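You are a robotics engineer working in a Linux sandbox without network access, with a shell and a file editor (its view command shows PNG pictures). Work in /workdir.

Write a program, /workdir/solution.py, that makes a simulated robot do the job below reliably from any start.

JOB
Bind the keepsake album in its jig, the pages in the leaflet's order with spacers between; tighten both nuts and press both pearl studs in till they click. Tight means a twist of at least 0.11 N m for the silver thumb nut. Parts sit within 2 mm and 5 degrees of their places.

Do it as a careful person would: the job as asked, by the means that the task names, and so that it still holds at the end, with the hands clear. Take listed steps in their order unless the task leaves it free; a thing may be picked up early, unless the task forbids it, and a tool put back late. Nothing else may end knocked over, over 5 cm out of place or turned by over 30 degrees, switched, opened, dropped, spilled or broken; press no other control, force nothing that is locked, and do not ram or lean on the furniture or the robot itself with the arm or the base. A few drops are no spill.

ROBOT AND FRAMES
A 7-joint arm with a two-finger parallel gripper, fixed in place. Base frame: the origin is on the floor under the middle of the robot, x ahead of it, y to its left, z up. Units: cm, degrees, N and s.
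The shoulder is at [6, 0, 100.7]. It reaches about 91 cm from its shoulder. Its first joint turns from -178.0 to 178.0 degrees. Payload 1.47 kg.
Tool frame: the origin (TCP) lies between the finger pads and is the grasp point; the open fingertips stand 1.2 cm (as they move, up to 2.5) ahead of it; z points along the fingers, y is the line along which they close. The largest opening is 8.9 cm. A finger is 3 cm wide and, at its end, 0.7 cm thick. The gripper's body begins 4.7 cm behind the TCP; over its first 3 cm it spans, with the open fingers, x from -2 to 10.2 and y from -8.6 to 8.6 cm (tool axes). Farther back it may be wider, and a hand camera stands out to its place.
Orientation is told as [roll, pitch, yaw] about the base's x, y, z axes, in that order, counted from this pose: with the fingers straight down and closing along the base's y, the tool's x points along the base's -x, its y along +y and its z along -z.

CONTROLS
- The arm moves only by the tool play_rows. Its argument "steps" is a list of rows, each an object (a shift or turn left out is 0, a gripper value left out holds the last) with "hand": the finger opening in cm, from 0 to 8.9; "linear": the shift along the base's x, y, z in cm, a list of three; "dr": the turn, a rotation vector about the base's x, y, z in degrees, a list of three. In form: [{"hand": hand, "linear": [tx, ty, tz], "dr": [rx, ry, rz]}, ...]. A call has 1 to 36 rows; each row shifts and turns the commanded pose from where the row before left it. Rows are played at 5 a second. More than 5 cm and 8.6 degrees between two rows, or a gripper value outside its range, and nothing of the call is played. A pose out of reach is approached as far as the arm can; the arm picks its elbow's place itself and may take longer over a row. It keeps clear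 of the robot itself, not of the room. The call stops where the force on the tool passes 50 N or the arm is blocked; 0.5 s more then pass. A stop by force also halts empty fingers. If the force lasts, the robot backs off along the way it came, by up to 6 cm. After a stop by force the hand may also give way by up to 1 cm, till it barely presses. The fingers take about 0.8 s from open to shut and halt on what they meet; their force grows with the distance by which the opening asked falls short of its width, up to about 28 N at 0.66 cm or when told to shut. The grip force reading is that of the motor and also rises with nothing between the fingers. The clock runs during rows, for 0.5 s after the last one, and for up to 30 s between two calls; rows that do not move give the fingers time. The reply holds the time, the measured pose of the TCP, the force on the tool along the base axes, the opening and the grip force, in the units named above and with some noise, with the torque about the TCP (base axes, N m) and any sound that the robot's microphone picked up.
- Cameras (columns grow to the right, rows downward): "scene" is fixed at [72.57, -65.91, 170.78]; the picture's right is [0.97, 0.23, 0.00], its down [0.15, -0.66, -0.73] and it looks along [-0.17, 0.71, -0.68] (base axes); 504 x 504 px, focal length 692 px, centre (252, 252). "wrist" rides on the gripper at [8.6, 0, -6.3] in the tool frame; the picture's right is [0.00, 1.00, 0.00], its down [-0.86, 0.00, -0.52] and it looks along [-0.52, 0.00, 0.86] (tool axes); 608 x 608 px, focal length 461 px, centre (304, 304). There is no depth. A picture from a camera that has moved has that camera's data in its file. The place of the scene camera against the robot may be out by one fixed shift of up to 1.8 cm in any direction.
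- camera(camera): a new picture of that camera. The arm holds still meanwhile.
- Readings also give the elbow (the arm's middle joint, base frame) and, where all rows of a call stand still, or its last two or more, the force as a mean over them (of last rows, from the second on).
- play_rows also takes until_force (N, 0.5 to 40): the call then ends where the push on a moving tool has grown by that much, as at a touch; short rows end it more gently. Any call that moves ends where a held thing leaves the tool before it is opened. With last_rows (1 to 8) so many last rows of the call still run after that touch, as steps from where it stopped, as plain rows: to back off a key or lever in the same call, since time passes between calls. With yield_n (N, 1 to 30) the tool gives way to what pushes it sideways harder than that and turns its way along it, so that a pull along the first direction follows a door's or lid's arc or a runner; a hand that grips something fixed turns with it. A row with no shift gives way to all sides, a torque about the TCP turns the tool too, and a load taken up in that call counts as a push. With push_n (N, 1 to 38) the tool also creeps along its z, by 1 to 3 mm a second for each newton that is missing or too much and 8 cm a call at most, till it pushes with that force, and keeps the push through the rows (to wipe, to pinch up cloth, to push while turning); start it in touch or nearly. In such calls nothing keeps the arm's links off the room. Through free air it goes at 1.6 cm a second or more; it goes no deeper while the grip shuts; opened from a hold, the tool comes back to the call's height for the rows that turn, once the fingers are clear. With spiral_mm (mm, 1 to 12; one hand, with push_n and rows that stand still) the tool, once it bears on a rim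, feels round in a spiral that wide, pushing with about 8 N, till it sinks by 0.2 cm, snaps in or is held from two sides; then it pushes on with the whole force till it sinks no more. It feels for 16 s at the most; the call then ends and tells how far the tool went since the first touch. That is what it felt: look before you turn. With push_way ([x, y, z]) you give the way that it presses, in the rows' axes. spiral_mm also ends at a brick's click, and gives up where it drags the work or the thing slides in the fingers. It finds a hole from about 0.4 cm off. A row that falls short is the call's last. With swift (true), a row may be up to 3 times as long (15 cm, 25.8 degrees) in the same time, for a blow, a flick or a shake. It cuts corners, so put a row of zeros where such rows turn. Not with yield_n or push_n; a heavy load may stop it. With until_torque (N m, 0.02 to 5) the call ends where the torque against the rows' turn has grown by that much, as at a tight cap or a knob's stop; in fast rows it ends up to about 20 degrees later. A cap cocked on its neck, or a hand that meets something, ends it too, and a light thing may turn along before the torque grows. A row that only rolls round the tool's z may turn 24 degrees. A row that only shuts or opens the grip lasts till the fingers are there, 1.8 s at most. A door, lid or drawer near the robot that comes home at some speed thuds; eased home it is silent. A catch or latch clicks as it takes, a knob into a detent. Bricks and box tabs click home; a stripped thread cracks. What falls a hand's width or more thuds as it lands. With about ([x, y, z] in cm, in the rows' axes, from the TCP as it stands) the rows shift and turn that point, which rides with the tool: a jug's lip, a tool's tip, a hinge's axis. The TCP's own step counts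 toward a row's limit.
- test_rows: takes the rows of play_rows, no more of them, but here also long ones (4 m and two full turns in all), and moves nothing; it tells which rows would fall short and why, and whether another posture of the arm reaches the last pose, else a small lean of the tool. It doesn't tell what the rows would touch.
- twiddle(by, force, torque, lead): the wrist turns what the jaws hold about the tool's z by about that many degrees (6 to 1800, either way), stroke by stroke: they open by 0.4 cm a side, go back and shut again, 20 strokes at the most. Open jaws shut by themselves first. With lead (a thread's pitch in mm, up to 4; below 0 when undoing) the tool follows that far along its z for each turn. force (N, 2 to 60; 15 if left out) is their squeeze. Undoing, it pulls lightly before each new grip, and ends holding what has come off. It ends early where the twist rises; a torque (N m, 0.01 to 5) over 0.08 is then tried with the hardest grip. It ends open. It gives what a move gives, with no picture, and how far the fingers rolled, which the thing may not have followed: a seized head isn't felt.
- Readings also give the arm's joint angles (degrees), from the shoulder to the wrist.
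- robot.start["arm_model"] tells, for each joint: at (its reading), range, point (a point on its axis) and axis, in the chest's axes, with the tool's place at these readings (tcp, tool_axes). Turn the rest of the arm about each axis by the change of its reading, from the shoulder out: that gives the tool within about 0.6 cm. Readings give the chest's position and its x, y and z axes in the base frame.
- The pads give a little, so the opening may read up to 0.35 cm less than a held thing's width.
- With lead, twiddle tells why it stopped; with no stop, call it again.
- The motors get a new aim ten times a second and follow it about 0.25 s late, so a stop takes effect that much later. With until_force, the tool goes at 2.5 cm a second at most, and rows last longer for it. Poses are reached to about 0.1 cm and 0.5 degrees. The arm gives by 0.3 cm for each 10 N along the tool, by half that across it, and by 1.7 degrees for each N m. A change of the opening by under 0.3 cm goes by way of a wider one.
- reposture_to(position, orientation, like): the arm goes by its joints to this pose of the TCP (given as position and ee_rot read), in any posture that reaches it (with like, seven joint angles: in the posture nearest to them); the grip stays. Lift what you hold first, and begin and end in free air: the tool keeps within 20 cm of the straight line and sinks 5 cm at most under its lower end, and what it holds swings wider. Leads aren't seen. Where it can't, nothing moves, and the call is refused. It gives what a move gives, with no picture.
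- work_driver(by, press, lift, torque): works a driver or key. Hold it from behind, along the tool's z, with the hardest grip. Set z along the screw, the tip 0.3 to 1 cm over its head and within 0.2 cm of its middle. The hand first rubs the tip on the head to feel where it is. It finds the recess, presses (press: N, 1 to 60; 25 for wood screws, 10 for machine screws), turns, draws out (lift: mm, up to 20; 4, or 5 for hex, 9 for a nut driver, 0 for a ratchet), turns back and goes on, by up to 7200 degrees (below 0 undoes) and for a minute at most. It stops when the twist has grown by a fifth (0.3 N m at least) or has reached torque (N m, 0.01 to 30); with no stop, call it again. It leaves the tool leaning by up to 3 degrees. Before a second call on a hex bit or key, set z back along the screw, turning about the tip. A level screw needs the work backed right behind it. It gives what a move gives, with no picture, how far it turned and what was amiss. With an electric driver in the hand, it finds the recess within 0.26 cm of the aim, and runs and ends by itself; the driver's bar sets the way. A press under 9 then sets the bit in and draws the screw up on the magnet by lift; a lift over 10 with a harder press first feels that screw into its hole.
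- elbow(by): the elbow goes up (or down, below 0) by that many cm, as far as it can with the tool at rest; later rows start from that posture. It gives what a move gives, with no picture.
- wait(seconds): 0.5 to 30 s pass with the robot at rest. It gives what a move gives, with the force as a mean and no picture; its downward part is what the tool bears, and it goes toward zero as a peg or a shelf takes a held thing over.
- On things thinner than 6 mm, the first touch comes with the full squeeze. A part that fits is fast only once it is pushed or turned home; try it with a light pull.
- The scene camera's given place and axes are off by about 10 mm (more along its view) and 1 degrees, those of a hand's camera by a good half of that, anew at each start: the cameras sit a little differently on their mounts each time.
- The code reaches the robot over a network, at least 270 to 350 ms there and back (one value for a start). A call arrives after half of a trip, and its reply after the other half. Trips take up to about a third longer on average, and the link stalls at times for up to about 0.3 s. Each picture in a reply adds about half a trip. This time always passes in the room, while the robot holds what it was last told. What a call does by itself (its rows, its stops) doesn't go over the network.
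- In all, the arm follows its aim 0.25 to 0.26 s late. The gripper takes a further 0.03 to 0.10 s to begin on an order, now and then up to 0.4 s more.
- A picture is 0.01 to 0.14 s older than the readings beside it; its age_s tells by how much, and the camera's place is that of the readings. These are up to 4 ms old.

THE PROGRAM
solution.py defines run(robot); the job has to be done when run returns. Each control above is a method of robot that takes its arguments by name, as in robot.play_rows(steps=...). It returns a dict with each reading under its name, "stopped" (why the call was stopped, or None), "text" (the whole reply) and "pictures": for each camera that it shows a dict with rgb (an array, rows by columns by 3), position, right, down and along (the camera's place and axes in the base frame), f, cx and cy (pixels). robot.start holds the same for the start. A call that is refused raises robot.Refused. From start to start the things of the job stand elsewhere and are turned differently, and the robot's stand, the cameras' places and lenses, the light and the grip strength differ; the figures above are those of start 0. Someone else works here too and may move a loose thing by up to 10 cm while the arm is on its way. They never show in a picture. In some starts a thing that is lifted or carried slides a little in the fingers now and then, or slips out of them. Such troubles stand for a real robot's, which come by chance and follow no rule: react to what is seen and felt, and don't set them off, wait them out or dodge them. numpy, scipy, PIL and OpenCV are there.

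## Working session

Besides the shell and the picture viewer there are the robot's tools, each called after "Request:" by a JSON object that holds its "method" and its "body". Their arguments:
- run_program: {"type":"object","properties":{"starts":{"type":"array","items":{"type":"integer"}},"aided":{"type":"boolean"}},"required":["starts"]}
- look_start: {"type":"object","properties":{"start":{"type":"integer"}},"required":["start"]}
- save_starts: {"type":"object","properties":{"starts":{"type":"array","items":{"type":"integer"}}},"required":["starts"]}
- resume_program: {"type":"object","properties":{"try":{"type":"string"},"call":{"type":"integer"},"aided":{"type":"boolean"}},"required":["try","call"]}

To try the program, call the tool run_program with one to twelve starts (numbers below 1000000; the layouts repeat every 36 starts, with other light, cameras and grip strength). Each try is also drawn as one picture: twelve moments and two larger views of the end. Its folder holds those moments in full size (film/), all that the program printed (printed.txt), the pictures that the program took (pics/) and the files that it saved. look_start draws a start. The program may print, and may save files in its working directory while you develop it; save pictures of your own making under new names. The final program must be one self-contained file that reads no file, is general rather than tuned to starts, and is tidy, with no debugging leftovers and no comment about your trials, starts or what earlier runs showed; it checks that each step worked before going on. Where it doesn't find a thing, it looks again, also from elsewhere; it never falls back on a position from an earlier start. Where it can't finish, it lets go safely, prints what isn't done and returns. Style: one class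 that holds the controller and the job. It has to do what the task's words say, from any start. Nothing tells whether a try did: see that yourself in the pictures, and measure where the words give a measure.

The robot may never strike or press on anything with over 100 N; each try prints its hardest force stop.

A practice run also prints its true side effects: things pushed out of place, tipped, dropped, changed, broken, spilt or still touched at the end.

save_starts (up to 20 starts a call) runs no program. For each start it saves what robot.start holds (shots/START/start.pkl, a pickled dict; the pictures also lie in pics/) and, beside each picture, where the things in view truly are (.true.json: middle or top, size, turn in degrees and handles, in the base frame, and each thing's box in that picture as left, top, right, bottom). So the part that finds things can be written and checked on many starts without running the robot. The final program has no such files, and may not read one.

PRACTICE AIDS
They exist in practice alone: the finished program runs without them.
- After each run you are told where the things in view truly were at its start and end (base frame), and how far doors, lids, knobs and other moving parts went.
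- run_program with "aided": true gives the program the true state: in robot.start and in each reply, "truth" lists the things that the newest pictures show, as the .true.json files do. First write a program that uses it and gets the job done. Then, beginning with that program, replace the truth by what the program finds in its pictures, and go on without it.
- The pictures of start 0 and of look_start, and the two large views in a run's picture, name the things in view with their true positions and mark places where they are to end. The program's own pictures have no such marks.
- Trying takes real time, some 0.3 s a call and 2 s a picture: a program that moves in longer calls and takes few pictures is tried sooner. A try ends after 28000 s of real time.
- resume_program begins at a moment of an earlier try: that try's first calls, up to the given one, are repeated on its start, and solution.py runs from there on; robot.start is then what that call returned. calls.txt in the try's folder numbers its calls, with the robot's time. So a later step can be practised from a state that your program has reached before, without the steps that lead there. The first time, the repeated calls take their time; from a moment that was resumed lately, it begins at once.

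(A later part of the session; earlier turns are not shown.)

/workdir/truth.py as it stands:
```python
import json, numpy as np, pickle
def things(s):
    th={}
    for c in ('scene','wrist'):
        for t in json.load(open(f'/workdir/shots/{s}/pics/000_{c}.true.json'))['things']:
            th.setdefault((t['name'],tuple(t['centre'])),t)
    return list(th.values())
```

```bash
cd /workdir && cat src/60_job.py src/70_run.py dev.py solution.py ed.py t11.py t19.py last.sh
```

```text
    # ---------------------------------------------------------------- the stack

    def release_height(self, seat, grip, kind):
        """How far over its seat a plate must be let go for the fingers to stay clear, or None."""
        if abs(grip[1, 2]) > 0.12:
            return None
        obstacles = self.obstacles()
        for height in np.arange(0.05, min(0.9, self.table + POST_TOP - seat[2, 3] - 0.25), 0.05):
            tool = moved(seat @ np.linalg.inv(grip), height * Z)
            if not (self.reaches(tool) and self.reaches(moved(tool, 6 * Z), 0.3)):
                return None
            if gap(self.hand_boxes(tool, kind.width + 0.7) + self.finger_boxes(tool, kind.width), obstacles) > 0.1:
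                return height
        return None

    def thread_plate(self, seat):
        """Lowers the held plate over the posts and lets it go just over its seat; tells whether it did."""
        part = self.held
        entry = moved(seat, (self.table + POST_TOP + part.kind.size[2] - seat[2, 3]) * Z)
        for aside in ((0, 0), (0, 0), (0.15, 0), (-0.15, 0), (0, 0.15), (0, -0.15)):
            above = moved(entry @ np.linalg.inv(part.grip), 1.6 * Z)
            if not (self.travel(above) and self.holding() and self.measure_grip()):
                return False
            height = self.release_height(seat, part.grip, part.kind)
            if height is None:
                return False
            if not self.ease_to(entry @ shift(*aside) @ np.linalg.inv(part.grip), (1.0, 0.6, 0.25, -0.5), 8):
                tool = moved(seat @ np.linalg.inv(part.grip), height * Z)
                self.ease_to(tool, np.linspace(self.tool[2, 3] - tool[2, 3], 0, 3)[1:], 8)
                if self.holding():
                    self.let_go()
                return True
            self.play([moved(self.aim, 1.8 * Z)], step=0.6)
            if not self.holding():
                return False
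        return False

    def on_posts(self, kind, seat):
        """The pose of a plate that has the posts through it, at its seat or hanging over it, or None."""
        stiffness = (2 if kind is SPACER else 0.1, 0.1, 0, 0, 0, 0)
        for pixel in ((0, -170), (90, -60)):
            view, fits = self.look_at(seat[:3, 3], 20, pixel=pixel), []
            for height in np.arange(0, self.table + POST_TOP + 0.4 - seat[2, 3], 0.8) if view else ():
                guess = moved(seat, height * Z)
                if length(self.face_colour(view, kind, guess)[:2] - kind.colour) < 0.22:
                    frame, share = self.fit([view], kind, guess, (0.5, 0.3, 0.15), stiffness)
                    if share > 0.55 and self.threaded(kind, frame) and frame[2, 3] > seat[2, 3] - 0.35:
                        fits.append((share, frame))
                        if share > 0.85:
                            break
            if fits:
                return max(fits, key=lambda fit: fit[0])[1]
        return None

    def press_down(self, top):
        """Pushes whatever hangs on the posts down to that height, with a fingertip outside each post."""
        tool = pose(self.tool_axes(bearing(self.album[:3, 0]) - 90),
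                    carry(self.album, (0, POST_Y + 0.7, top + self.fingertip(8.4))))
        above = moved(tool, (POST_TOP + 1 - top) * Z)
        if self.travel(above, 8.4):
            self.ease_to(tool, np.linspace(POST_TOP + 0.6 - top, 0.05, 4), 6)
            self.play([above], step=1.5)

    def stack(self, kind, top):
        """Puts the next plate on the posts, with its upper face at that height."""
        def seat():
            return self.album @ shift(0, POST_Y if kind is SPACER else 0, top)

        for _ in range(5):
            part = self.fetch(kind, lambda grip: self.release_height(seat(), grip, kind) is not None)
            self.thread_plate(seat())
            if self.holding():
                self.put_down()
                continue
            for _ in range(3):
                frame = self.on_posts(kind, seat())
                if frame is None:
                    break
                if frame[2, 3] < self.table + top + 0.3 and angle(frame[:3, 2], Z) < 4:
                    if kind is not SPACER:
                        self.note_album(frame)
                    part.frame, part.done = seat(), True
                    return
                self.press_down(top)
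        raise Unfinished(f"a {kind.name} would not go onto the posts")

    # ---------------------------------------------------------------- nuts and studs

    def upright_tool(self, kind, grip, seat, spare):
        """The tool pose that holds a round part upright at its seat, with room to open, or None."""
        obstacles, up = self.obstacles(), grip[:3, 2]
        lean = bearing(np.array([-up[2], up[0]]))
        for side in (-90, 0, -180, -60, -120, -30, -150, 30, -210, 90) if abs(up[1]) < 0.3 and -30 < lean < 65 else ():
            axes = self.tool_axes(bearing(self.album[:3, 0]) + side, lean)
            tool = pose(axes, seat - axes @ grip[:3, 3])
            hand = self.hand_boxes(tool, kind.width + 0.85)
            if (self.reaches(tool) and self.reaches(moved(tool, 4 * Z)) and gap(hand[6:], obstacles) > 0.4
                    and gap(hand[:6] + self.finger_boxes(tool, kind.width), obstacles) > spare):
                return tool
        return None

    def view_album(self):
        """Two close views of the front cover on the stack, which also tell its pose."""
        cover = self.placed(COVER)[0]
        views = [self.look_at(cover.frame[:3, 3], 18, pixel=(aside, -60)) for aside in (-130, 130)]
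        frame, share = self.fit(views, COVER, cover.frame, (0.5, 0.3, 0.15)) if all(views) else (None, 0)
        if share < 0.5:
            raise Unfinished("the front cover is not in its place")
        cover.frame = frame
        self.note_album(frame)
        return views, frame

    def lifts_album(self):
        """Raises the held part a little, and goes back down if the album comes along with it."""
        low, before = self.tool, self.snap()
        self.play([moved(low, 0.55 * Z)], step=0.3, rest=2)
        after = self.snap()
        points = carry(self.placed(COVER)[0].frame, lattice(np.arange(-5.6, 5.7, 0.1), np.arange(-2.7, 2.8, 0.1), (0,)))
        points = points[self.shown(before, points) & self.shown(after, points)]
        with_hand, with_table = (abs(self.sample(view, after.rgb, points) - self.sample(before, before.rgb, points)).mean()
                                 for view in (before, after))
        if with_hand < with_table:
            self.ease_to(low, (0,), 3)
        return with_hand < with_table

    def insert(self, kind, mouth, depth):
        """Fetches a round part and touches down with it around a point until its foot sinks in there.

        The first touch is beside the point: it tells how far from the camera the part is held.
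        Returns the part, still held, or None.
        """
        def seated(grip, spare=-0.1):
            return self.upright_tool(kind, grip, mouth - (kind.spans[2][0] + depth) * Z, spare)

        part = self.fetch(kind, lambda grip: seated(grip, 0.22) is not None)
        for probes in PROBES:
            tool = seated(part.grip)
            if tool is None or not (self.travel(moved(tool, 1.7 * Z)) and self.holding() and self.measure_grip()):
                break
            tool = seated(part.grip)
            if tool is None or not self.travel(moved(tool, 1.7 * Z)):
                break
            for along, across in (BESIDE, *probes):
                aside = along * np.cross(tool[:3, 1], Z) + across * tool[:3, 1]
                self.ease_to(moved(tool, aside + depth * Z), (0.8, 0.55, 0.35, -depth - 0.4), 3)
                if not self.holding():
                    return None
                high = self.tool[2, 3] - tool[2, 3] - depth
                if (along, across) == BESIDE:
                    ray = tool[:3, :3] @ (part.grip - self.mount)[:3, 3]
                    error = ray * np.clip(high, -0.35, 0.35) / ray[2]
                    part.grip, tool = moved(part.grip, -error @ tool[:3, :3]), moved(tool, error)
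                elif high < -depth / 2:
                    return part
                if self.lifts_album():
                    return part
        if self.holding():
            self.put_down()
        return None

    def tighten(self, nut):
        """Takes the nut anew along its axis and turns it until it resists; tells whether it did."""
        tool = pose(self.tool_axes(bearing(self.album[:3, 0]) - 90),
                    nut.frame[:3, 3] + (self.fingertip(NUT.width) - 0.25) * Z)
        if not self.travel(moved(tool, 3 * Z), NUT.width + 1.2) or self.ease_to(tool, (1.6, 1.0, 0)):
            return False
        for _ in range(4):
            reason = self.note(self.robot.twiddle(by=1800, force=15, torque=NUT_TORQUE, lead=NUT_LEAD))["stopped"]
            if reason:
                break
        nut.frame = moved(nut.frame, (self.tool[2, 3] - tool[2, 3]) * Z)
        self.play([moved(self.aim, 1.0 * Z), moved(self.aim, 4 * Z)], hand=NUT.width + 1.2, step=1.5, rest=2)
        return "torque asked" in (reason or "")

    def fasten(self, x):
        """Screws a nut down on the post at this x."""
        for _ in range(5):
            views, cover = self.view_album()
            guess = pose(place=carry(cover, (x, POST_Y, POST_PROUD)))
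            tip, share = self.fit(views, POST, guess, (0.2, 0.12, 0.08), (9, 9, 9, 3, 3, 3))
            part = self.insert(NUT, (tip if share > 0.6 else guess)[:3, 3], 0.4)
            if part:
                self.let_go(3)
                if self.tighten(part):
                    part.frame, part.done = cover @ shift(x, POST_Y, 0.65), True
                    return
        raise Unfinished("a nut would not go onto its post")

    # ---------------------------------------------------------------- the job

    def build_stack(self):
        self.find_jig()
        pages, top = self.read_leaflet(), BACK_COVER_TOP
        self.survey()
        for page in pages + [COVER]:
            for kind in (SPACER, page):
                top += kind.size[2] + 0.007
                self.stack(kind, top)
        if self.rest_slid is not None:
            self.slide_rest(-self.rest_slid)
import sys, pickle, copy; sys.path.insert(0,'/workdir')
from main import *
np.set_printoptions(precision=2,suppress=True,linewidth=220)
class Dev(AlbumBinder):
    verbose=True
    def play(s,path,**k):
        r=super().play(path,**k); l=s.reading
        g=path[-1] if len(path) else s.tool
        with open('log.txt','a') as f: print(f"{l['t']:.0f} play",s.tool[:3,3] if s.jig is None else local(s.jig,s.tool[:3,3]),'lag',local(s.aim,s.tool[:3,3]) if not r else '',turn_between(g,s.tool).round(1),(r or '')[:40],'F',l['ft_force'],'o',l['opening'],np.round(l['joint angles']).astype(int),file=f)
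        return r
    def note(s,r,aim=None):
        known=('stopped','text','t','position','ee_rot','ft_force','mean force','wrist_torque','opening','grasp_force','joint angles','elbow','chest position','chest axes','truth','pictures','arm_model','fingers rolled','strokes',"joints allow a turn about the tool's z of")
        odd={k:v for k,v in r.items() if k not in known and not k.startswith(('stopped','out of reach'))}; t=r.get('text','')
        if odd or any(w in t for w in('sound','click','thud','crack')): print(r.get('t'),'HEARD',odd,[l for l in t.split('\n') if any(w in l for w in('sound','click','thud','crack'))])
        return super().note(r,aim)
    def snap(s):
        r=s.robot.camera(camera='wrist'); v=s.hand_view(r['pictures']['wrist']); s.n=getattr(s,'n',0)+1; s.truth=r.get('truth',[])
        pickle.dump(dict(truth=s.truth,f=v.focal,centre=v.centre,parts=[(p.kind.name,p.frame,p.done) for p in s.parts],held=s.held and (s.held.kind.name,s.held.grip),rgb=v.rgb.astype(np.uint8),tool=v.tool,opening=s.reading['opening'],mount=s.mount,jig=s.jig,tint=s.tint,fixtures=s.fixtures),open(f'v{s.n:03d}.pkl','wb')); return v
def loadview(f):
    d=pickle.load(open(f,'rb')); b=AlbumBinder(Record(start=dict(ee_rot=[0,0,0],position=[0,0,0],opening=d['opening'],stopped=None,pictures=dict(wrist=dict(right=X,down=Y,along=Z,position=Z)))))
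    b.tool=d['tool']; b.mount=d['mount']; b.jig=d['jig']; b.tint=d['tint']; b.fixtures=d.get('fixtures',{})
    if b.jig is not None: b.table=b.jig[2,3]
    b.truth=d.get('truth',[]); b.parts=[Record(kind=KINDS[n],frame=F,done=dn,doubt=0,grip=None) for n,F,dn in d.get('parts',[])]; b.d=d
    cx,cy=d.get('centre',np.array([303.5,303.5]))+0.5
    return b,b.hand_view(dict(rgb=d['rgb'],f=d.get('f',460.7),cx=cx,cy=cy))
def sv(n,im): cv2.imwrite(f'/workdir/v/{n}.png',np.clip(im,0,255).astype(np.uint8)[:,:,::-1])
def quickstart(c):
    c.verbose=False; c.find_jig(); print('cal',c.jig[:3,3],bearing(c.jig[:3,0]),(np.linalg.inv(CAMERA_MOUNT)@c.mount)[:3,3])

def desc(F,J=None):
    if J is not None: F=np.linalg.inv(J)@F
    return f"{F[:3,3]} yaw {bearing(F[:3,0]):.1f} tilt {(F[:3,:3].T@swing(Z,F[:3,2]))[:2].round(1)}"
KINDS={k.name:k for k in list(globals().values())+PAGES if isinstance(k,Record) and hasattr(k,'name')}
def saving(c,names=('survey','stack','fasten','press_stud')):
    def wrap(name):
        base=getattr(c,name)
        def f(*a,**k):
            r=base(*a,**k)
            if name!='survey' or not a:
                c.note(c.robot.wait(seconds=0.5),c.aim); c.k=getattr(c,'k',0)+1; save(c,f's{c.k}')
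            return r
        setattr(c,name,f)
    for n in names:
        if hasattr(c,n): wrap(n)
    _twiddle(c)
def _twiddle(c):
    base=c.robot.twiddle
    def f(**k):
        r=base(**k); print(f"{r['t']:.0f} twiddle",local(c.jig,r['position']),extra(r)[-130:]); return r
    c.robot.twiddle=f
def save(c,name):
    """keep the controller's state, to go on with resume_program"""
    d={k:v for k,v in vars(c).items() if k not in('robot','reading') and not callable(v)}
    pickle.dump(d,open(name+'.state','wb')); print('SAVED',name,'t',c.reading['t'])
def restore(robot,path):
    r=robot.wait(seconds=0.5); c=Dev(Record(start=r)); c.robot=robot; d=pickle.load(open('/workdir/runs/'+path+'.state','rb')); vars(c).update(d)
    for p in c.parts: p.kind=KINDS[p.kind.name]
    c.note(r,d['aim']); return c
def extra(r):
    keys=('t:','position','ee_rot','ft_force','wrist_torque','opening','grasp_force','joint angles','elbow','chest','mean force')
    return ' | '.join(l for l in r['text'].split('\n') if not l.startswith(keys))
def tr(r,name):
    return [(t['centre'],t['yaw'],t['tilt']) for t in r.get('truth',[]) if name in t['name']]

def _wrap(name,show):
    base=getattr(AlbumBinder,name)
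    def f(s,*a,**k):
        r=base(s,*a,**k)
        try: m=show(s,r,*a,**k)
        except Exception as e: m='ERR '+repr(e)
        if m is not None:
            m=f"{s.reading['t']:.0f} v{getattr(s,'n',0)} {name}: {m}"; print(m)
            with open('log.txt','a') as f: print(m,file=f)
        return r
    setattr(Dev,name,f)
def gd(g): return f"{g[:3,3]} pitch {bearing(np.array([-g[2,2],g[0,2]])):.1f} roll {np.degrees(np.arcsin(g[1,2])):.1f}"
def lean_of(T): return f"lean {angle(T[:3,2],-Z):.0f} yaw {bearing(T[:3,1])-90:.0f}"
_wrap('examine',lambda s,r,p:f"{r} {p.kind.name} {desc(p.frame,s.jig)}")
_wrap('lose',lambda s,r,p:f"{p.kind.name} was {local(s.jig,p.frame[:3,3])} now {[local(s.jig,q.frame[:3,3]).round(1).tolist() for q in s.loose(p.kind)]}")
_wrap('grip_at',lambda s,r,p,k:f"{r} {p.kind.name} {desc(p.frame,s.jig)} {lean_of(k.tool)} d{k.depth:.2f} o{s.reading['opening']} {gd(p.grip) if p.grip is not None else ''}")
_wrap('measure_grip',lambda s,r:f"{r} {gd(s.held.grip)} {s.dbg}")
_wrap('pick',lambda s,r,p,f:None if r else f"{r} {p.kind.name} {desc(p.frame,s.jig)}")
_wrap('put_down',lambda s,r:f"{local(s.jig,s.tool[:3,3])} {lean_of(s.tool)}")
_wrap('on_posts',lambda s,r,k,seat:f"{k.name} {r is not None and desc(r,seat)} {s.dbg[0]}")
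_wrap('press_down',lambda s,r,t:f"{t}")
_wrap('follow',lambda s,r,p,o=None:None if r else f"FAILED path {p and len(p)} {s.reading['stopped']} {np.round(s.reading['joint angles'])}")
_wrap('ease_to',lambda s,r,g,h,t=2.5:f"stopped at {local(s.jig,s.tool[:3,3])-local(s.jig,g[:3,3])} F {s.reading['ft_force']} {s.reading['stopped'][:40]}" if r else None)
_wrap('tighten',lambda s,r,n:f"{r} {local(s.jig,s.tool[:3,3])} {extra(s.reading)[-150:]}")
_wrap('insert',lambda s,r,k,m,d:f"{bool(r)} {k.name} mouth {local(s.jig,m)} foot {r and local(s.jig,carry(s.tool@r.grip,(0,0,k.spans[2][0])))}")
_wrap('view_album',lambda s,r:f"{desc(r[1],s.jig)}")
_wrap('lifts_album',lambda s,r:r or None)
_wrap('calibrate',lambda s,r,b:f"{r} {desc(s.jig)} mount {local(CAMERA_MOUNT,s.mount[:3,3])} {turn_between(CAMERA_MOUNT,s.mount)}")
_wrap('read_leaflet',lambda s,r:[k.name[:-5] for k in r])
_wrap('survey',lambda s,r,*a:None if a else ' '.join(f"{p.kind.name.split()[0 if p.kind.flat else 1]}{local(s.jig,p.frame[:3,3]).round(1)}" for p in s.parts)+' '+str(list(s.fixtures)))
_wrap('slide_rest',lambda s,r,w:f"{r} {w@s.jig[:3,:3]} now {local(s.jig,s.fixtures['page rest'][0][:3,3])}")
_wrap('hook',lambda s,r,p:f"{r} {desc(p.frame,s.jig)} {lean_of(s.tool)}")
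import sys; sys.path.insert(0,'/workdir')
from dev import *
def run(robot):
    c=Dev(robot); c.verbose=False; saving(c,())
    c.find_jig(); c.read_leaflet(); J=c.jig
    c.survey()
    part=c.find(COVER); c.examine(part)
    if c.pick(part):
        for k in range(3): c.measure_grip(); c.play([],rest=10); print(c.reading['opening'])
        c.put_down(); c.examine(part)
def sub(f,a,b):
    f='/workdir/src/'+f if not f.startswith('/') else f
    s=open(f).read(); assert s.count(a)==1,(f,a,s.count(a)); open(f,'w').write(s.replace(a,b))
def cut(f,a,b,new):
    """replace from a up to (not including) b"""
    f='/workdir/src/'+f
    s=open(f).read(); assert s.count(a)==1,(f,a,s.count(a)); i=s.index(a); j=s.index(b,i+1) if b else len(s); open(f,'w').write(s[:i]+new+s[j:])
from t4 import *
import sys
def full(run,ns,c=3,size=450):
    ims=[]
    for n in ns:
        d=pickle.load(open(f'runs/{run}/v{n:03d}.pkl','rb')); im=cv2.resize(d['rgb'],(size,size),interpolation=cv2.INTER_AREA); cv2.putText(im,str(n),(4,16),0,0.6,(255,0,0),2); ims.append(im)
    mont(ims,c)
if __name__=='__main__':
    full(sys.argv[1],[int(a) for a in sys.argv[2].split(',')],int(sys.argv[3]) if len(sys.argv)>3 else 3,int(sys.argv[4]) if len(sys.argv)>4 else 450)
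from dev import *
import glob,time
def load(s):
    f=sorted(glob.glob(f'runs/032_start{s}/v*.pkl'))[-1] if s not in(0,28,30) else f'runs/031_start{s}/v0{12 if s==0 else 13}.pkl'
    b,v=loadview(f); p=b.loose(COVER)[0]; p.frame=b.confirm_plate([v],COVER,p.frame); b.parts=[p]; b.aim=b.tool; b.album=b.jig
    return b,p
if __name__=='__main__':
  for s in (0,1,2,3,18,25,28,30,35,26,19,10,4):
    b,part=load(s); kind=COVER; roll=np.degrees(np.arcsin(part.frame[2,1])); obs=b.obstacles(part); own=[box(part.frame,*kind.spans)]
    o=f"{s:2d} roll {roll:3.0f} "
    for skew in (0,12,24,34,44):
        best=(-9,)
        for slant,side,sg in product((0,roll/2,roll),(0,180),(1,-1)):
            stand=nudge(part.frame,(-slant,0,0,0,0,0)); stand=nudge(stand,(0,0,0,0,0,-kind.width/2*np.sin(np.radians(abs(slant)))))
            w=kind.width*np.cos(np.radians(slant))/np.cos(np.radians(skew)); op=min(8.9,w+1.2)
            for lean,offset,depth in product((22,30,38,46,54,58),(0,0.8,-0.8,1.6,-1.6,2.5,-2.5,3.5,-3.5),(0.28,0.2)):
                if abs(offset)+2.6*np.tan(np.radians(skew))>4.6: continue
                axes=b.tool_axes(0,lean)
                T=stand@shift(offset)@pose(turn(Z*(side+sg*skew)))@pose(axes,(0,0,-depth)-axes@(-1.48,0,b.fingertip(w)))
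                arm=b.posture(T)
                if arm.spare<max(best[0],-1) or not arm.easy: continue
                hand=b.hand_boxes(T,op)
                if gap(hand[:6]+b.finger_boxes(T,w),obs)>0.05 and gap(hand[6:],obs)>0.3 and gap(hand,own)>0.1: best=(arm.spare,round(slant),lean,offset)
        o+=f"| {skew}: {best[0]:4.1f} {str(best[1:]):15s}"
    print(o)
#!/bin/bash
ls -dt /workdir/runs/*/ | sort | tail -${1:-1}
```

```bash
cd /workdir && ls runs | tail -30; for s in 1 2 18 25; do echo "== $s"; grep -n -A14 "examine" runs/034_start$s/log.txt | cut -c1-210 | head -22; done
```

```text
025_start34
026_start34
027_start34
028_start34
029_start34
030_start14
030_start8
031_start0
031_start28
031_start30
032_start1
032_start10
032_start18
032_start19
032_start2
032_start25
032_start26
032_start3
032_start35
032_start4
033_start0
033_start1
034_start1
034_start10
034_start18
034_start2
034_start25
034_start3
034_start35
034_start4
== 1
26:96 v15 examine: True front cover [37.77  6.32  1.68] yaw 121.2 tilt [32.4 -0.2]
27-109 play [36.81  6.87  8.26] lag [ 0.   -0.05  0.21] [ 0.3 -0.2  0.3]  F [-0.1, 0.2, -0.1] o 8.08 [  6  71 -12  39  38  50 -55]
28-121 play [36.84  6.81  3.81] lag [-0.07 -0.03  0.25] [ 0.3 -0.2  0.3]  F [0.3, -0.6, 0.4] o 8.08 [  5  75 -11  38  39  47 -57]
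29-123 play [36.85  6.71  3.61] lag [-0.02 -0.03  0.1 ] [0.  0.1 0. ]  F [0.6, -0.5, 0.0] o 8.08 [  5  76 -11  38  38  47 -56]
30-125 play [36.79  6.73  2.45] lag [-0.05 -0.09  0.1 ] [-0.2 -0.1  0.4]  F [-0.1, -0.2, 0.3] o 8.08 [  5  77 -10  38  39  46 -57]
31-127 play [36.84  6.8   2.9 ] lag [ 0.25 -0.05 -0.25] [0. 0. 0.]  F [0.1, 1.0, 4.8] o 3.8 [  5  76 -10  38  39  46 -57]
32-129 play [36.8   6.76  3.05] lag [-0.02 -0.09  0.11] [-0.2 -0.3  0.3]  F [-0.2, 0.9, -0.3] o 3.74 [  5  76 -11  38  38  46 -57]
33-131 play [36.79  6.76  5.48] lag [-0.01 -0.1   0.09] [-0.2 -0.2  0.3]  F [0.3, 0.4, -0.2] o 3.74 [  6  73 -11  40  38  47 -56]
34-134 play [36.77  6.78  5.4 ] lag [-0.04 -0.12  0.16] [0. 0. 0.]  F [-0.1, -0.7, -1.0] o 7.56 [  6  73 -11  40  38  47 -56]
35-134 v16 grip_at: False front cover [37.72  6.26  1.5 ] yaw 121.1 tilt [32.6  0. ] lean 30 yaw -141 d0.20 o7.56 [-0.96  0.97  0.84] pitch 51.2 roll 25.9
36-134 v16 pick: ERR TypeError("<lambda>() missing 1 required positional argument: 'f'")
== 2
24:91 v16 examine: True front cover [40.77  7.21  0.86] yaw 153.0 tilt [10.2  0.4]
25-101 play [39.26  7.37  8.73] lag [ 0.08 -0.23 -0.13] [ 0.2 -0.  -0.1]  F [0.4, 0.2, 0.4] o 7.49 [ 25  81 -54  44  20  38  54]
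26-104 play [39.27  7.35  8.74] lag [-0.    0.01  0.01] [0. 0. 0.]  F [0.7, -0.1, 0.5] o 7.49 [ 18  74 -31  44 -13  37  66]
27-112 play [39.38  7.05  4.19] lag [ 0.06  0.1  -0.  ] [-0.1 -0.1 -0.1]  F [0.2, -0.7, 0.1] o 7.49 [ 17  79 -32  42 -13  35  69]
28-114 play [39.27  7.2   3.59] lag [ 0.05  0.05 -0.08] [-0.2  0.2  0.2]  F [-0.9, -0.2, 0.3] o 7.49 [ 16  80 -31  40 -13  36  68]
29-116 play [39.3   7.22  2.53] lag [ 0.02 -0.03 -0.09] [0.  0.1 0.2]  F [-0.1, 0.4, -0.3] o 7.49 [ 16  82 -32  38 -13  36  69]
30-118 play [39.37  7.43  3.13] lag [0. 0. 0.] [0. 0. 0.]  F [0.0, 0.7, 5.1] o 3.74 [ 16  82 -32  38 -13  35  69]
31-120 play [39.27  7.22  3.17] lag [0. 0. 0.] [-0.1  0.5 -0.1]  F [0.3, 0.5, 3.1] o 3.74 [ 16  81 -32  40 -13  35  69]
32-121 play [39.32  7.2   5.49] lag [-0.03  0.03  0.08] [-0.   0.2 -0. ]  F [-0.1, -0.7, 0.7] o 3.68 [ 17  78 -31  43 -13  35  68]
33-123 play [39.31  7.22  5.51] lag [-0.02  0.01  0.07] [0. 0. 0.]  F [-0.1, -0.4, 0.2] o 7.01 [ 17  78 -31  43 -13  35  68]
34-123 v17 grip_at: False front cover [40.72  6.97  1.5 ] yaw 153.0 tilt [10.7 -0.1] lean 46 yaw -222 d0.35 o7.01 [-0.65  0.31  2.57] pitch 51.4 roll -9.4
35-123 v17 pick: ERR TypeError("<lambda>() missing 1 required positional argument: 'f'")
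== 18
23:88 v15 examine: True front cover [35.87  5.46  1.96] yaw 152.7 tilt [  6. -14.]
24-98 play [33.86  5.65 10.16] lag [-0.32  0.02 -0.01] [0.2 0.1 0.3]  F [-0.7, -0.1, 0.3] o 7.49 [ 39  76 -54  46  22  50  59]
25-101 play [33.91  5.63 10.18] lag [-0.01  0.01  0.02] [0. 0. 0.]  F [-0.1, -0.1, 0.0] o 7.49 [ 30  68 -27  47 -10  49  71]
26-108 play [34.97  5.26  5.97] lag [0.13 0.05 0.  ] [-0.4 -0.1 -0.2]  F [0.1, 0.0, 0.1] o 7.49 [ 28  73 -27  45 -10  46  73]
27-110 play [34.76  5.4   5.34] lag [ 0.08 -0.04 -0.09] [-0.2 -0.4 -0. ]  F [0.5, -0.7, 0.2] o 7.49 [ 29  73 -27  46 -10  45  73]
28-112 play [34.88  5.24  4.21] lag [ 0.04  0.04 -0.02] [ 0.1 -0.2  0.2]  F [0.1, 0.6, 0.4] o 7.49 [ 28  74 -27  45 -10  45  73]
29-114 play [35.01  5.28  4.73] lag [0. 0. 0.] [0. 0. 0.]  F [-1.4, -1.8, 6.2] o 3.87 [ 28  74 -27  44 -10  46  73]
30-116 play [34.83  5.27  4.74] lag  [0.  0.3 0.1] stopped in row 2: the held thing left th F [0.9, -0.6, 0.0] o 3.66 [ 28  74 -27  44 -10  46  73]
31-118 play [34.87  5.27  7.15] lag [0.04 0.   0.02] [0. 0. 0.]  F [-0.2, 0.3, 0.0] o 3.66 [ 28  72 -27  45 -10  47  72]
32-120 play [34.88  5.26  7.13] lag [0.03 0.01 0.04] [0. 0. 0.]  F [-0.5, 0.5, 0.0] o 6.99 [ 28  72 -27  45 -10  47  72]
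33-120 v16 grip_at: False front cover [35.75  5.44  1.5 ] yaw 152.8 tilt [  6.  -14.5] lean 38 yaw -222 d0.45 o6.99 [-0.96 -0.02  2.72] pitch 52.9 roll -0.3
34-120 v16 pick: ERR TypeError("<lambda>() missing 1 required positional argument: 'f'")
== 25
24:91 v16 examine: True front cover [34.67  9.84  1.5 ] yaw -55.7 tilt [-26.3  -0.4]
25-98 play [34.09  8.9   8.55] lag [-0.09 -0.24 -0.11] [ 0.2  0.  -0.3]  F [-0.2, 0.7, 0.3] o 7.48 [ -6  65   4  52  50  44 -86]
26-107 play [33.97  8.98  3.95] lag [-0.19 -0.38  0.06] [-0.1  0.1 -0.3]  F [-0.8, 0.1, -0.4] o 7.48 [ -6  71   5  50  50  42 -88]
27-109 play [34.46  9.05  3.6 ] lag [-0.17 -0.26 -0.02] [-0.1  0.1 -0.1]  F [0.6, -1.0, -0.9] o 7.48 [ -7  73   5  46  49  44 -87]
28-111 play [34.35  9.14  2.65] lag [-0.06 -0.24 -0.07] [-0.1  0.1  0.2]  F [0.1, 0.2, -0.8] o 7.48 [ -6  74   5  45  49  43 -88]
29-113 play [34.38  9.15  2.8 ] lag [ 0.06 -0.22 -0.17] [0. 0. 0.]  F [-0.1, 0.1, 2.4] o 3.7 [ -7  74   6  45  49  43 -88]
30-114 play [34.27  9.19  3.3 ] lag [ 0.01 -0.32 -0.07] [-0.1  0.1  0.2]  F [-0.5, -0.1, 0.0] o 3.69 [ -6  73   5  46  49  43 -87]
31-116 play [34.42  9.19  5.64] lag [-0.03 -0.17 -0.03] [-0.1  0.1  0.1]  F [0.5, 0.6, -0.1] o 3.69 [ -7  71   5  47  48  44 -86]
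32-118 play [34.42  9.19  5.66] lag [-0.02 -0.17 -0.04] [0. 0. 0.]  F [0.6, -0.5, -0.5] o 7.0 [ -7  71   5  47  48  44 -86]
33-118 v17 grip_at: False front cover [34.73  9.92  1.5 ] yaw -55.7 tilt [-26.4  -0.4] lean 46 yaw -131 d0.35 o7.0 [-0.4   0.36  1.36] pitch 59.9 roll 22.7
34-118 v17 pick: ERR TypeError("<lambda>() missing 1 required positional argument: 'f'")
```

```bash
cd /workdir && cat tab2.py && python tab2.py | cut -c1-200; for s in 0 1; do grep -E "slide_rest|hook|lose|front cover" runs/033_start$s/printed.txt | cut -c1-170; done
```

```text
from dev import *
from truth import things
import pickle
JJ={}
for s in range(36):
    st=pickle.load(open(f'shots/{s}/start.pkl','rb')); b=AlbumBinder(Record(start=st))
    J=b.spot_jig(b.view_of(st['pictures']['scene'])); J[2,3]=74; JJ[s]=J
    th=things(s); o=f"{s:2d} J({J[0,3]:.0f},{J[1,3]:.0f},{bearing(J[:3,0]):.0f}) "
    for n,c in (('front cover','C'),('silver thumb nut','N'),('pearl stud','S')):
        for t in th:
            if t['name']==n:
                p=local(J,t['centre']); r=length((np.array(t['centre'])-SHOULDER)[:2])
                o+=f"{c}({p[0]:.0f},{p[1]:.0f},{p[2]:.1f}"+(f" t{t['tilt']}" if t['tilt'] else '')+(f" y{t['yaw']-bearing(J[:3,0]):.0f}" if c=='C' else '')+f" r{r:.0f}) "
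    print(o)
pickle.dump(JJ,open('JJ.pkl','wb'))
 0 J(55,34,-48) C(35,13,1.3 t11 y-23 r85) N(-28,-9,1.3 r55) N(-29,-2,1.3 r61) S(8,-11,0.8 r51) 
 1 J(56,30,-48) C(38,8,1.6 t32 y124 r81) N(-3,-11,0.5 r47) N(11,-8,0.5 r54) S(6,-12,0.8 r48) 
 2 J(54,20,-40) C(42,6,0.6 t10 y148 r84) N(-31,8,0.5 r55) N(-28,16,0.5 r62) S(-0,10,0.8 r61) S(-30,-10,0.8 r37) 
 3 J(51,35,-48) C(36,13,0.2 y174 r81) N(-1,-15,0.5 r42) N(-27,-8,0.5 r54) S(-0,6,0.8 r63) S(-20,10,0.8 r69) 
 4 J(50,36,-48) C(34,14,1.2 t24 y119 r80) N(-4,-9,0.5 r48) N(-30,-9,0.5 r55) S(-7,11,0.8 r68) S(-22,-16,0.8 r45) 
 5 J(52,25,-48) C(31,8,1.8 y-18 r73) N(-29,18,0.5 r71) N(-1,-14,0.5 r39) S(7,-8,0.8 r47) 
 6 J(56,39,-48) C(39,9,1.1 t19 y28 r84) N(-21,16,0.5 r81) N(-2,-12,0.5 r51) S(2,-17,0.8 r46) S(-4,-18,0.8 r45) 
 7 J(45,30,-48) C(46,9,1.1 t9 y180 r77) N(3,-10,0.5 r39) N(-21,17,0.5 r68) S(-3,-8,0.8 r41) S(-3,-5,0.8 r44) 
 8 J(44,33,-48) C(44,12,1.1 t10 y-113 r77) N(9,-12,0.5 r40) N(-24,3,1.3 r58) S(-21,-18,0.8 r38) 
 9 J(51,31,-48) C(31,11,1.4 t20 y184 r76) N(2,-12,0.5 r43) N(4,-7,0.5 r48) S(-27,-18,0.8 r41) S(-4,-14,0.8 r40) 
10 J(56,24,-48) C(37,15,1.2 t12 y-86 r86) N(-28,-13,0.5 r42) S(-29,-6,0.8 r49) S(-1,10,0.8 r65) 
11 J(51,25,-40) C(44,4,1.2 t9 y205 r81) N(6,-12,0.5 r44) N(-5,-14,0.5 r36) S(-30,-3,0.8 r47) S(-28,-15,0.8 r34) 
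12 J(49,20,-48) C(37,12,1.4 t12 y54 r76) N(5,-12,0.5 r38) N(-32,-3,0.5 r46) S(-20,-18,0.8 r28) S(-25,-17,0.8 r30) 
13 J(48,36,-48) C(40,14,0.6 t4 y-70 r81) N(16,-11,0.5 r48) N(6,-14,0.5 r42) S(-18,-18,0.8 r41) S(-25,-17,0.8 r46) 
14 J(52,25,-48) C(31,10,1.2 t10 y121 r75) N(-30,5,0.8 t31 r58) N(-3,-6,0.5 r46) S(-22,10,0.8 r62) S(5,-7,0.8 r47) 
15 J(56,18,-40) C(37,3,1.3 t15 y-135 r80) N(0,-12,0.5 r43) N(8,-14,0.5 r47) S(-6,3,0.8 r53) S(-32,-9,0.8 r38) 
16 J(53,34,-48) C(33,10,1.6 t6 y2 r78) N(-23,17,0.5 r77) N(-28,-3,0.9 t90 r59) S(-2,-8,0.8 r50) S(-22,12,0.8 r72) 
17 J(57,15,-48) C(31,11,0.7 t5 y-122 r80) N(4,-14,0.5 r44) N(-5,4,0.5 r55) S(-2,-11,0.8 r43) S(-8,-9,0.8 r41) 
18 J(51,35,-48) C(39,11,1.8 t15 y156 r80) N(-25,-14,0.5 r48) N(-26,-4,0.5 r57) S(4,-5,0.8 r52) S(-27,-8,0.8 r54) 
19 J(52,24,-48) C(45,10,1.2 t11 y4 r84) N(-27,2,0.5 r54) N(6,-11,0.5 r44) S(-1,-9,0.8 r43) S(-19,13,0.8 r64) 
20 J(56,28,-48) C(37,7,1.0 y-88 r80) N(12,-9,0.5 r54) N(-27,-18,0.5 r41) S(-24,-18,0.8 r40) S(8,-10,0.8 r51) 
21 J(54,36,-48) C(35,5,1.8 y-2 r77) N(-29,-15,0.5 r51) N(-25,-18,0.5 r47) S(4,-6,0.8 r55) S(5,-12,0.8 r50) 
22 J(51,32,-48) C(37,4,1.6 t15 y183 r73) N(5,-14,0.5 r42) N(-30,-11,0.5 r50) S(9,7,0.8 r64) S(-3,-6,0.8 r49) 
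23 J(59,30,-40) C(32,8,1.1 t9 y218 r84) N(-32,8,0.5 r65) N(-32,-1,0.5 r57) S(-8,-9,0.8 r50) S(-2,-10,0.8 r51) 
24 J(57,32,-48) C(28,13,1.1 t10 y-78 r82) N(-5,-9,0.5 r51) N(-9,-12,0.5 r47) S(-11,-4,0.8 r55) S(-8,8,0.8 r68) 
25 J(55,23,-48) C(36,11,1.3 t26 y-53 r81) N(4,-16,0.5 r40) N(-27,-20,0.5 r33) S(-4,-15,0.8 r39) S(7,-10,0.8 r47) 
26 J(53,12,-48) C(33,14,0.2 y-10 r80) N(1,10,0.5 r58) N(-26,-2,1.3 r42) S(-24,23,0.8 r66) S(-25,13,0.8 r57) 
27 J(50,26,-48) C(32,11,1.4 t13 y-87 r75) N(0,-8,0.5 r44) N(4,-13,0.5 r40) S(-7,-9,0.8 r41) S(-36,-2,0.8 r54) 
28 J(58,17,-48) C(33,13,0.2 y-24 r83) N(-12,-9,0.5 r42) S(-30,16,0.8 r67) S(-12,-14,0.8 r38) 
29 J(45,25,-48) C(38,10,1.8 t8 y24 r71) N(1,-7,0.5 r39) N(-21,13,0.5 r60) S(-11,6,0.8 r51) S(-10,-2,0.8 r43) 
30 J(57,20,-48) C(39,11,1.0 t18 y144 r85) N(-34,4,0.5 r57) N(-29,-2,1.3 r50) S(-34,-9,0.8 r44) S(2,7,0.8 r62) 
31 J(64,29,-48) C(1,-10,0.2 y37 r55) N(-7,-17,0.5 r46) N(-24,-21,0.5 r42) S(-31,-15,0.8 r49) 
32 J(49,20,-48) C(1,-11,0.2 y-118 r38) N(-9,-10,0.5 r36) S(-10,6,0.8 r51) 
33 J(51,33,-40) C(32,5,0.9 t7 y-102 r74) N(-4,-8,0.5 r47) N(-29,2,0.5 r58) S(-2,8,0.8 r63) S(1,-11,0.8 r45) 
34 J(48,28,-48) C(35,10,1.8 y3 r74) N(-2,7,0.5 r58) S(-25,14,0.8 r66) 
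35 J(58,26,-48) C(34,7,1.5 t6 y-32 r81) N(3,-17,0.5 r44) N(-23,9,0.5 r66) S(-22,15,0.8 r72) S(-23,18,0.8 r75) 
587 v47 pick: None front cover [36.66 10.11  1.21] yaw -26.3 tilt [ -0.5 -10.9]
594 v48 examine: True front cover [36.66 10.07  1.51] yaw -26.3 tilt [ -1.2 -11.4]
594 v48 pick: None front cover [36.66 10.07  1.51] yaw -26.3 tilt [ -1.2 -11.4]
613 v48 slide_rest: True [ 0. -7.  0.] now [ 27.43 -10.13   0.4 ]
618 v49 lose: front cover was [36.66 10.07  1.51] now [[37.0, 4.8, 1.3]]
618 v49 pick: None front cover [37.02  4.84  1.32] yaw -50.1 tilt [  1.1 -10.3]
627 v50 examine: True front cover [36.99  4.83  1.35] yaw -50.1 tilt [ -0.1 -10.4]
627 v50 pick: None front cover [36.99  4.83  1.35] yaw -50.1 tilt [ -0.1 -10.4]
642 v50 hook: True [36.99  4.83  1.35] yaw -50.1 tilt [ -0.1 -10.4] lean 30 yaw -174
646 v51 lose: front cover was [36.99  4.83  1.35] now [[36.7, 4.8, 1.2]]
646 v51 pick: None front cover [36.69  4.77  1.23] yaw -55.2 tilt [ 0.  -9.7]
651 v52 examine: True front cover [36.68  4.74  1.32] yaw -55.2 tilt [ -0.1 -10.2]
651 v52 pick: None front cover [36.68  4.74  1.32] yaw -55.2 tilt [ -0.1 -10.2]
667 v52 hook: True [36.68  4.74  1.32] yaw -55.2 tilt [ -0.1 -10.2] lean 30 yaw -174
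671 v53 lose: front cover was [36.68  4.74  1.32] now [[36.3, 4.5, 1.3]]
671 v53 pick: None front cover [36.29  4.51  1.26] yaw -64.1 tilt [ 0.2 -9.7]
676 v54 examine: True front cover [36.25  4.5   1.34] yaw -64.1 tilt [  0.1 -10.3]
676 v54 pick: None front cover [36.25  4.5   1.34] yaw -64.1 tilt [  0.1 -10.3]
692 v54 hook: True [36.25  4.5   1.34] yaw -64.1 tilt [  0.1 -10.3] lean 30 yaw -174
696 v55 lose: front cover was [36.25  4.5   1.34] now [[36.1, 4.5, 1.3]]
715 v56 grip_at: True front cover [36.1   4.51  1.34] yaw -75.0 tilt [ -0.1 -10. ] lean 36 yaw -120 d0.55 o5.2 [-0.34  0.    2.6 ] pitch 46.0 roll 0.0
748 v58 on_posts: front cover [-0.    0.06  0.07] yaw 0.0 tilt [-0.8 -0.3] [0.96 1.   1.   1.   0.96]
769 v58 slide_rest: True [-0.    6.99  0.  ] now [27.37 -3.26  0.4 ]
    raise Unfinished("the front cover is not in its place")
main.Unfinished: the front cover is not in its place
635 v52 pick: None front cover [37.81  6.27  1.62] yaw 121.2 tilt [32.9 -0.3]
641 v53 examine: True front cover [37.83  6.27  1.68] yaw 121.7 tilt [31.8 -0.2]
641 v53 pick: None front cover [37.83  6.27  1.68] yaw 121.7 tilt [31.8 -0.2]
662 v53 slide_rest: True [-0. -7.  0.] now [ 25.9  -12.91   0.4 ]
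666 v54 lose: front cover was [37.83  6.27  1.68] now [[38.5, 4.8, 0.4]]
666 v54 pick: None front cover [38.51  4.83  0.45] yaw 134.8 tilt [0.2 0.3]
671 v55 examine: True front cover [38.51  4.8   0.41] yaw 134.8 tilt [ 0.2 -0.1]
671 v55 pick: None front cover [38.51  4.8   0.41] yaw 134.8 tilt [ 0.2 -0.1]
686 v55 hook: True [38.51  4.8   0.41] yaw 134.8 tilt [ 0.2 -0.1] lean 38 yaw -179
690 v56 lose: front cover was [38.51  4.8   0.41] now [[37.0, 3.7, 0.4]]
690 v56 pick: None front cover [36.99  3.72  0.36] yaw 128.5 tilt [-0.2  0.4]
695 v57 examine: True front cover [37.03  3.73  0.39] yaw 128.4 tilt [-0.   0.1]
695 v57 pick: None front cover [37.03  3.73  0.39] yaw 128.4 tilt [-0.   0.1]
710 v57 hook: True [37.03  3.73  0.39] yaw 128.4 tilt [-0.   0.1] lean 30 yaw -180
715 v58 lose: front cover was [37.03  3.73  0.39] now [[36.4, 3.2, 0.4]]
715 v58 pick: None front cover [36.42  3.19  0.41] yaw 133.3 tilt [-0.5  0.5]
720 v59 examine: True front cover [36.45  3.2   0.39] yaw 133.4 tilt [0.1 0. ]
720 v59 pick: None front cover [36.45  3.2   0.39] yaw 133.4 tilt [0.1 0. ]
736 v59 hook: True [36.45  3.2   0.39] yaw 133.4 tilt [0.1 0. ] lean 30 yaw -179
741 v60 lose: front cover was [36.45  3.2   0.39] now [[34.3, 0.9, 0.3]]
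741 v60 pick: None front cover [34.34  0.95  0.35] yaw 136.6 tilt [-1.2  0.5]
746 v61 examine: True front cover [34.33  0.91  0.38] yaw 136.5 tilt [0.1 0.2]
746 v61 pick: None front cover [34.33  0.91  0.38] yaw 136.5 tilt [0.1 0.2]
762 v61 hook: True [34.33  0.91  0.38] yaw 136.5 tilt [0.1 0.2] lean 30 yaw -176
767 v62 lose: front cover was [34.33  0.91  0.38] now [[33.2, -1.4, 0.4]]
767 v62 pick: None front cover [33.19 -1.4   0.37] yaw 166.4 tilt [-1.4 -0. ]
776 v63 examine: True front cover [33.2  -1.42  0.38] yaw 166.4 tilt [0.2 0.1]
776 v63 pick: None front cover [33.2  -1.42  0.38] yaw 166.4 tilt [0.2 0.1]
776 v63 hook: False [33.2  -1.42  0.38] yaw 166.4 tilt [0.2 0.1] lean 31 yaw -135
783 v64 lose: front cover was [33.2  -1.42  0.38] now [[33.2, -1.4, 0.4]]
783 v64 pick: None front cover [33.17 -1.43  0.39] yaw 166.4 tilt [-0.2  0. ]
790 v65 examine: True front cover [33.19 -1.41  0.38] yaw 166.4 tilt [0.  0.1]
790 v65 pick: None front cover [33.19 -1.41  0.38] yaw 166.4 tilt [0.  0.1]
790 v65 hook: False [33.19 -1.41  0.38] yaw 166.4 tilt [0.  0.1] lean 31 yaw -135
797 v66 lose: front cover was [33.19 -1.41  0.38] now [[33.2, -1.4, 0.4]]
797 v66 pick: None front cover [33.17 -1.43  0.39] yaw 166.4 tilt [-0.1  0.1]
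805 v67 examine: True front cover [33.17 -1.44  0.4 ] yaw 166.4 tilt [0. 0.]
805 v67 pick: None front cover [33.17 -1.44  0.4 ] yaw 166.4 tilt [0. 0.]
805 v67 hook: False [33.17 -1.44  0.4 ] yaw 166.4 tilt [0. 0.] lean 31 yaw -135
812 v68 lose: front cover was [33.17 -1.44  0.4 ] now [[33.2, -1.5, 0.4]]
812 v68 pick: None front cover [33.2  -1.45  0.4 ] yaw 166.4 tilt [-0.1  0.3]
820 v69 examine: True front cover [33.19 -1.42  0.4 ] yaw 166.4 tilt [0.4 0.1]
820 v69 pick: None front cover [33.19 -1.42  0.4 ] yaw 166.4 tilt [0.4 0.1]
820 v69 hook: False [33.19 -1.42  0.4 ] yaw 166.4 tilt [0.4 0.1] lean 31 yaw -135
826 v70 lose: front cover was [33.19 -1.42  0.4 ] now [[33.2, -1.4, 0.4]]
826 v70 pick: None front cover [33.18 -1.41  0.38] yaw 166.4 tilt [0.  0.2]
834 v71 examine: True front cover [33.21 -1.42  0.38] yaw 166.4 tilt [-0.   0.1]
834 v71 pick: None front cover [33.21 -1.42  0.38] yaw 166.4 tilt [-0.   0.1]
834 v71 hook: False [33.21 -1.42  0.38] yaw 166.4 tilt [-0.   0.1] lean 31 yaw -135
841 v72 lose: front cover was [33.21 -1.42  0.38] now [[33.2, -1.4, 0.4]]
841 v72 pick: None front cover [33.2  -1.42  0.4 ] yaw 166.4 tilt [0.3 0.6]
849 v73 examine: True front cover [33.17 -1.41  0.37] yaw 166.4 tilt [0.2 0. ]
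849 v73 pick: None front cover [33.17 -1.41  0.37] yaw 166.4 tilt [0.2 0. ]
849 v73 hook: False [33.17 -1.41  0.37] yaw 166.4 tilt [0.2 0. ] lean 31 yaw -135
856 v74 lose: front cover was [33.17 -1.41  0.37] now [[33.2, -1.5, 0.4]]
856 v74 pick: None front cover [33.2  -1.45  0.42] yaw 166.4 tilt [0.  0.2]
864 v75 examine: True front cover [33.19 -1.43  0.37] yaw 166.4 tilt [0.2 0.1]
864 v75 pick: None front cover [33.19 -1.43  0.37] yaw 166.4 tilt [0.2 0.1]
864 v75 hook: False [33.19 -1.43  0.37] yaw 166.4 tilt [0.2 0.1] lean 31 yaw -135
871 v76 lose: front cover was [33.19 -1.43  0.37] now [[33.2, -1.4, 0.4]]
871 v76 pick: None front cover [33.18 -1.44  0.39] yaw 166.4 tilt [ 0.1 -0. ]
881 v77 examine: True front cover [33.2  -1.42  0.4 ] yaw 166.4 tilt [0.3 0.2]
881 v77 pick: None front cover [33.2  -1.42  0.4 ] yaw 166.4 tilt [0.3 0.2]
881 v77 hook: False [33.2  -1.42  0.4 ] yaw 166.4 tilt [0.3 0.2] lean 31 yaw -135
888 v78 lose: front cover was [33.2  -1.42  0.4 ] now [[33.2, -1.4, 0.4]]
888 v78 pick: None front cover [33.19 -1.42  0.42] yaw 166.4 tilt [-0.4  0.3]
897 v79 examine: True front cover [33.19 -1.43  0.39] yaw 166.4 tilt [0.2 0.1]
897 v79 pick: None front cover [33.19 -1.43  0.39] yaw 166.4 tilt [0.2 0.1]
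897 v79 hook: False [33.19 -1.43  0.39] yaw 166.4 tilt [0.2 0.1] lean 31 yaw -135
904 v80 lose: front cover was [33.19 -1.43  0.39] now [[33.2, -1.4, 0.4]]
904 v80 pick: None front cover [33.18 -1.43  0.41] yaw 166.4 tilt [-0.   0.8]
911 v81 examine: True front cover [33.18 -1.43  0.4 ] yaw 166.4 tilt [0.2 0.1]
911 v81 pick: None front cover [33.18 -1.43  0.4 ] yaw 166.4 tilt [0.2 0.1]
911 v81 hook: False [33.18 -1.43  0.4 ] yaw 166.4 tilt [0.2 0.1] lean 31 yaw -135
918 v82 lose: front cover was [33.18 -1.43  0.4 ] now [[33.2, -1.4, 0.5]]
918 v82 pick: None front cover [33.19 -1.43  0.46] yaw 166.4 tilt [0.2 0.5]
924 v83 examine: True front cover [33.19 -1.43  0.38] yaw 166.4 tilt [0.4 0. ]
924 v83 pick: None front cover [33.19 -1.43  0.38] yaw 166.4 tilt [0.4 0. ]
924 v83 hook: False [33.19 -1.43  0.38] yaw 166.4 tilt [0.4 0. ] lean 31 yaw -135
931 v84 lose: front cover was [33.19 -1.43  0.38] now [[33.2, -1.4, 0.4]]
main.Unfinished: a front cover could not be picked up
```

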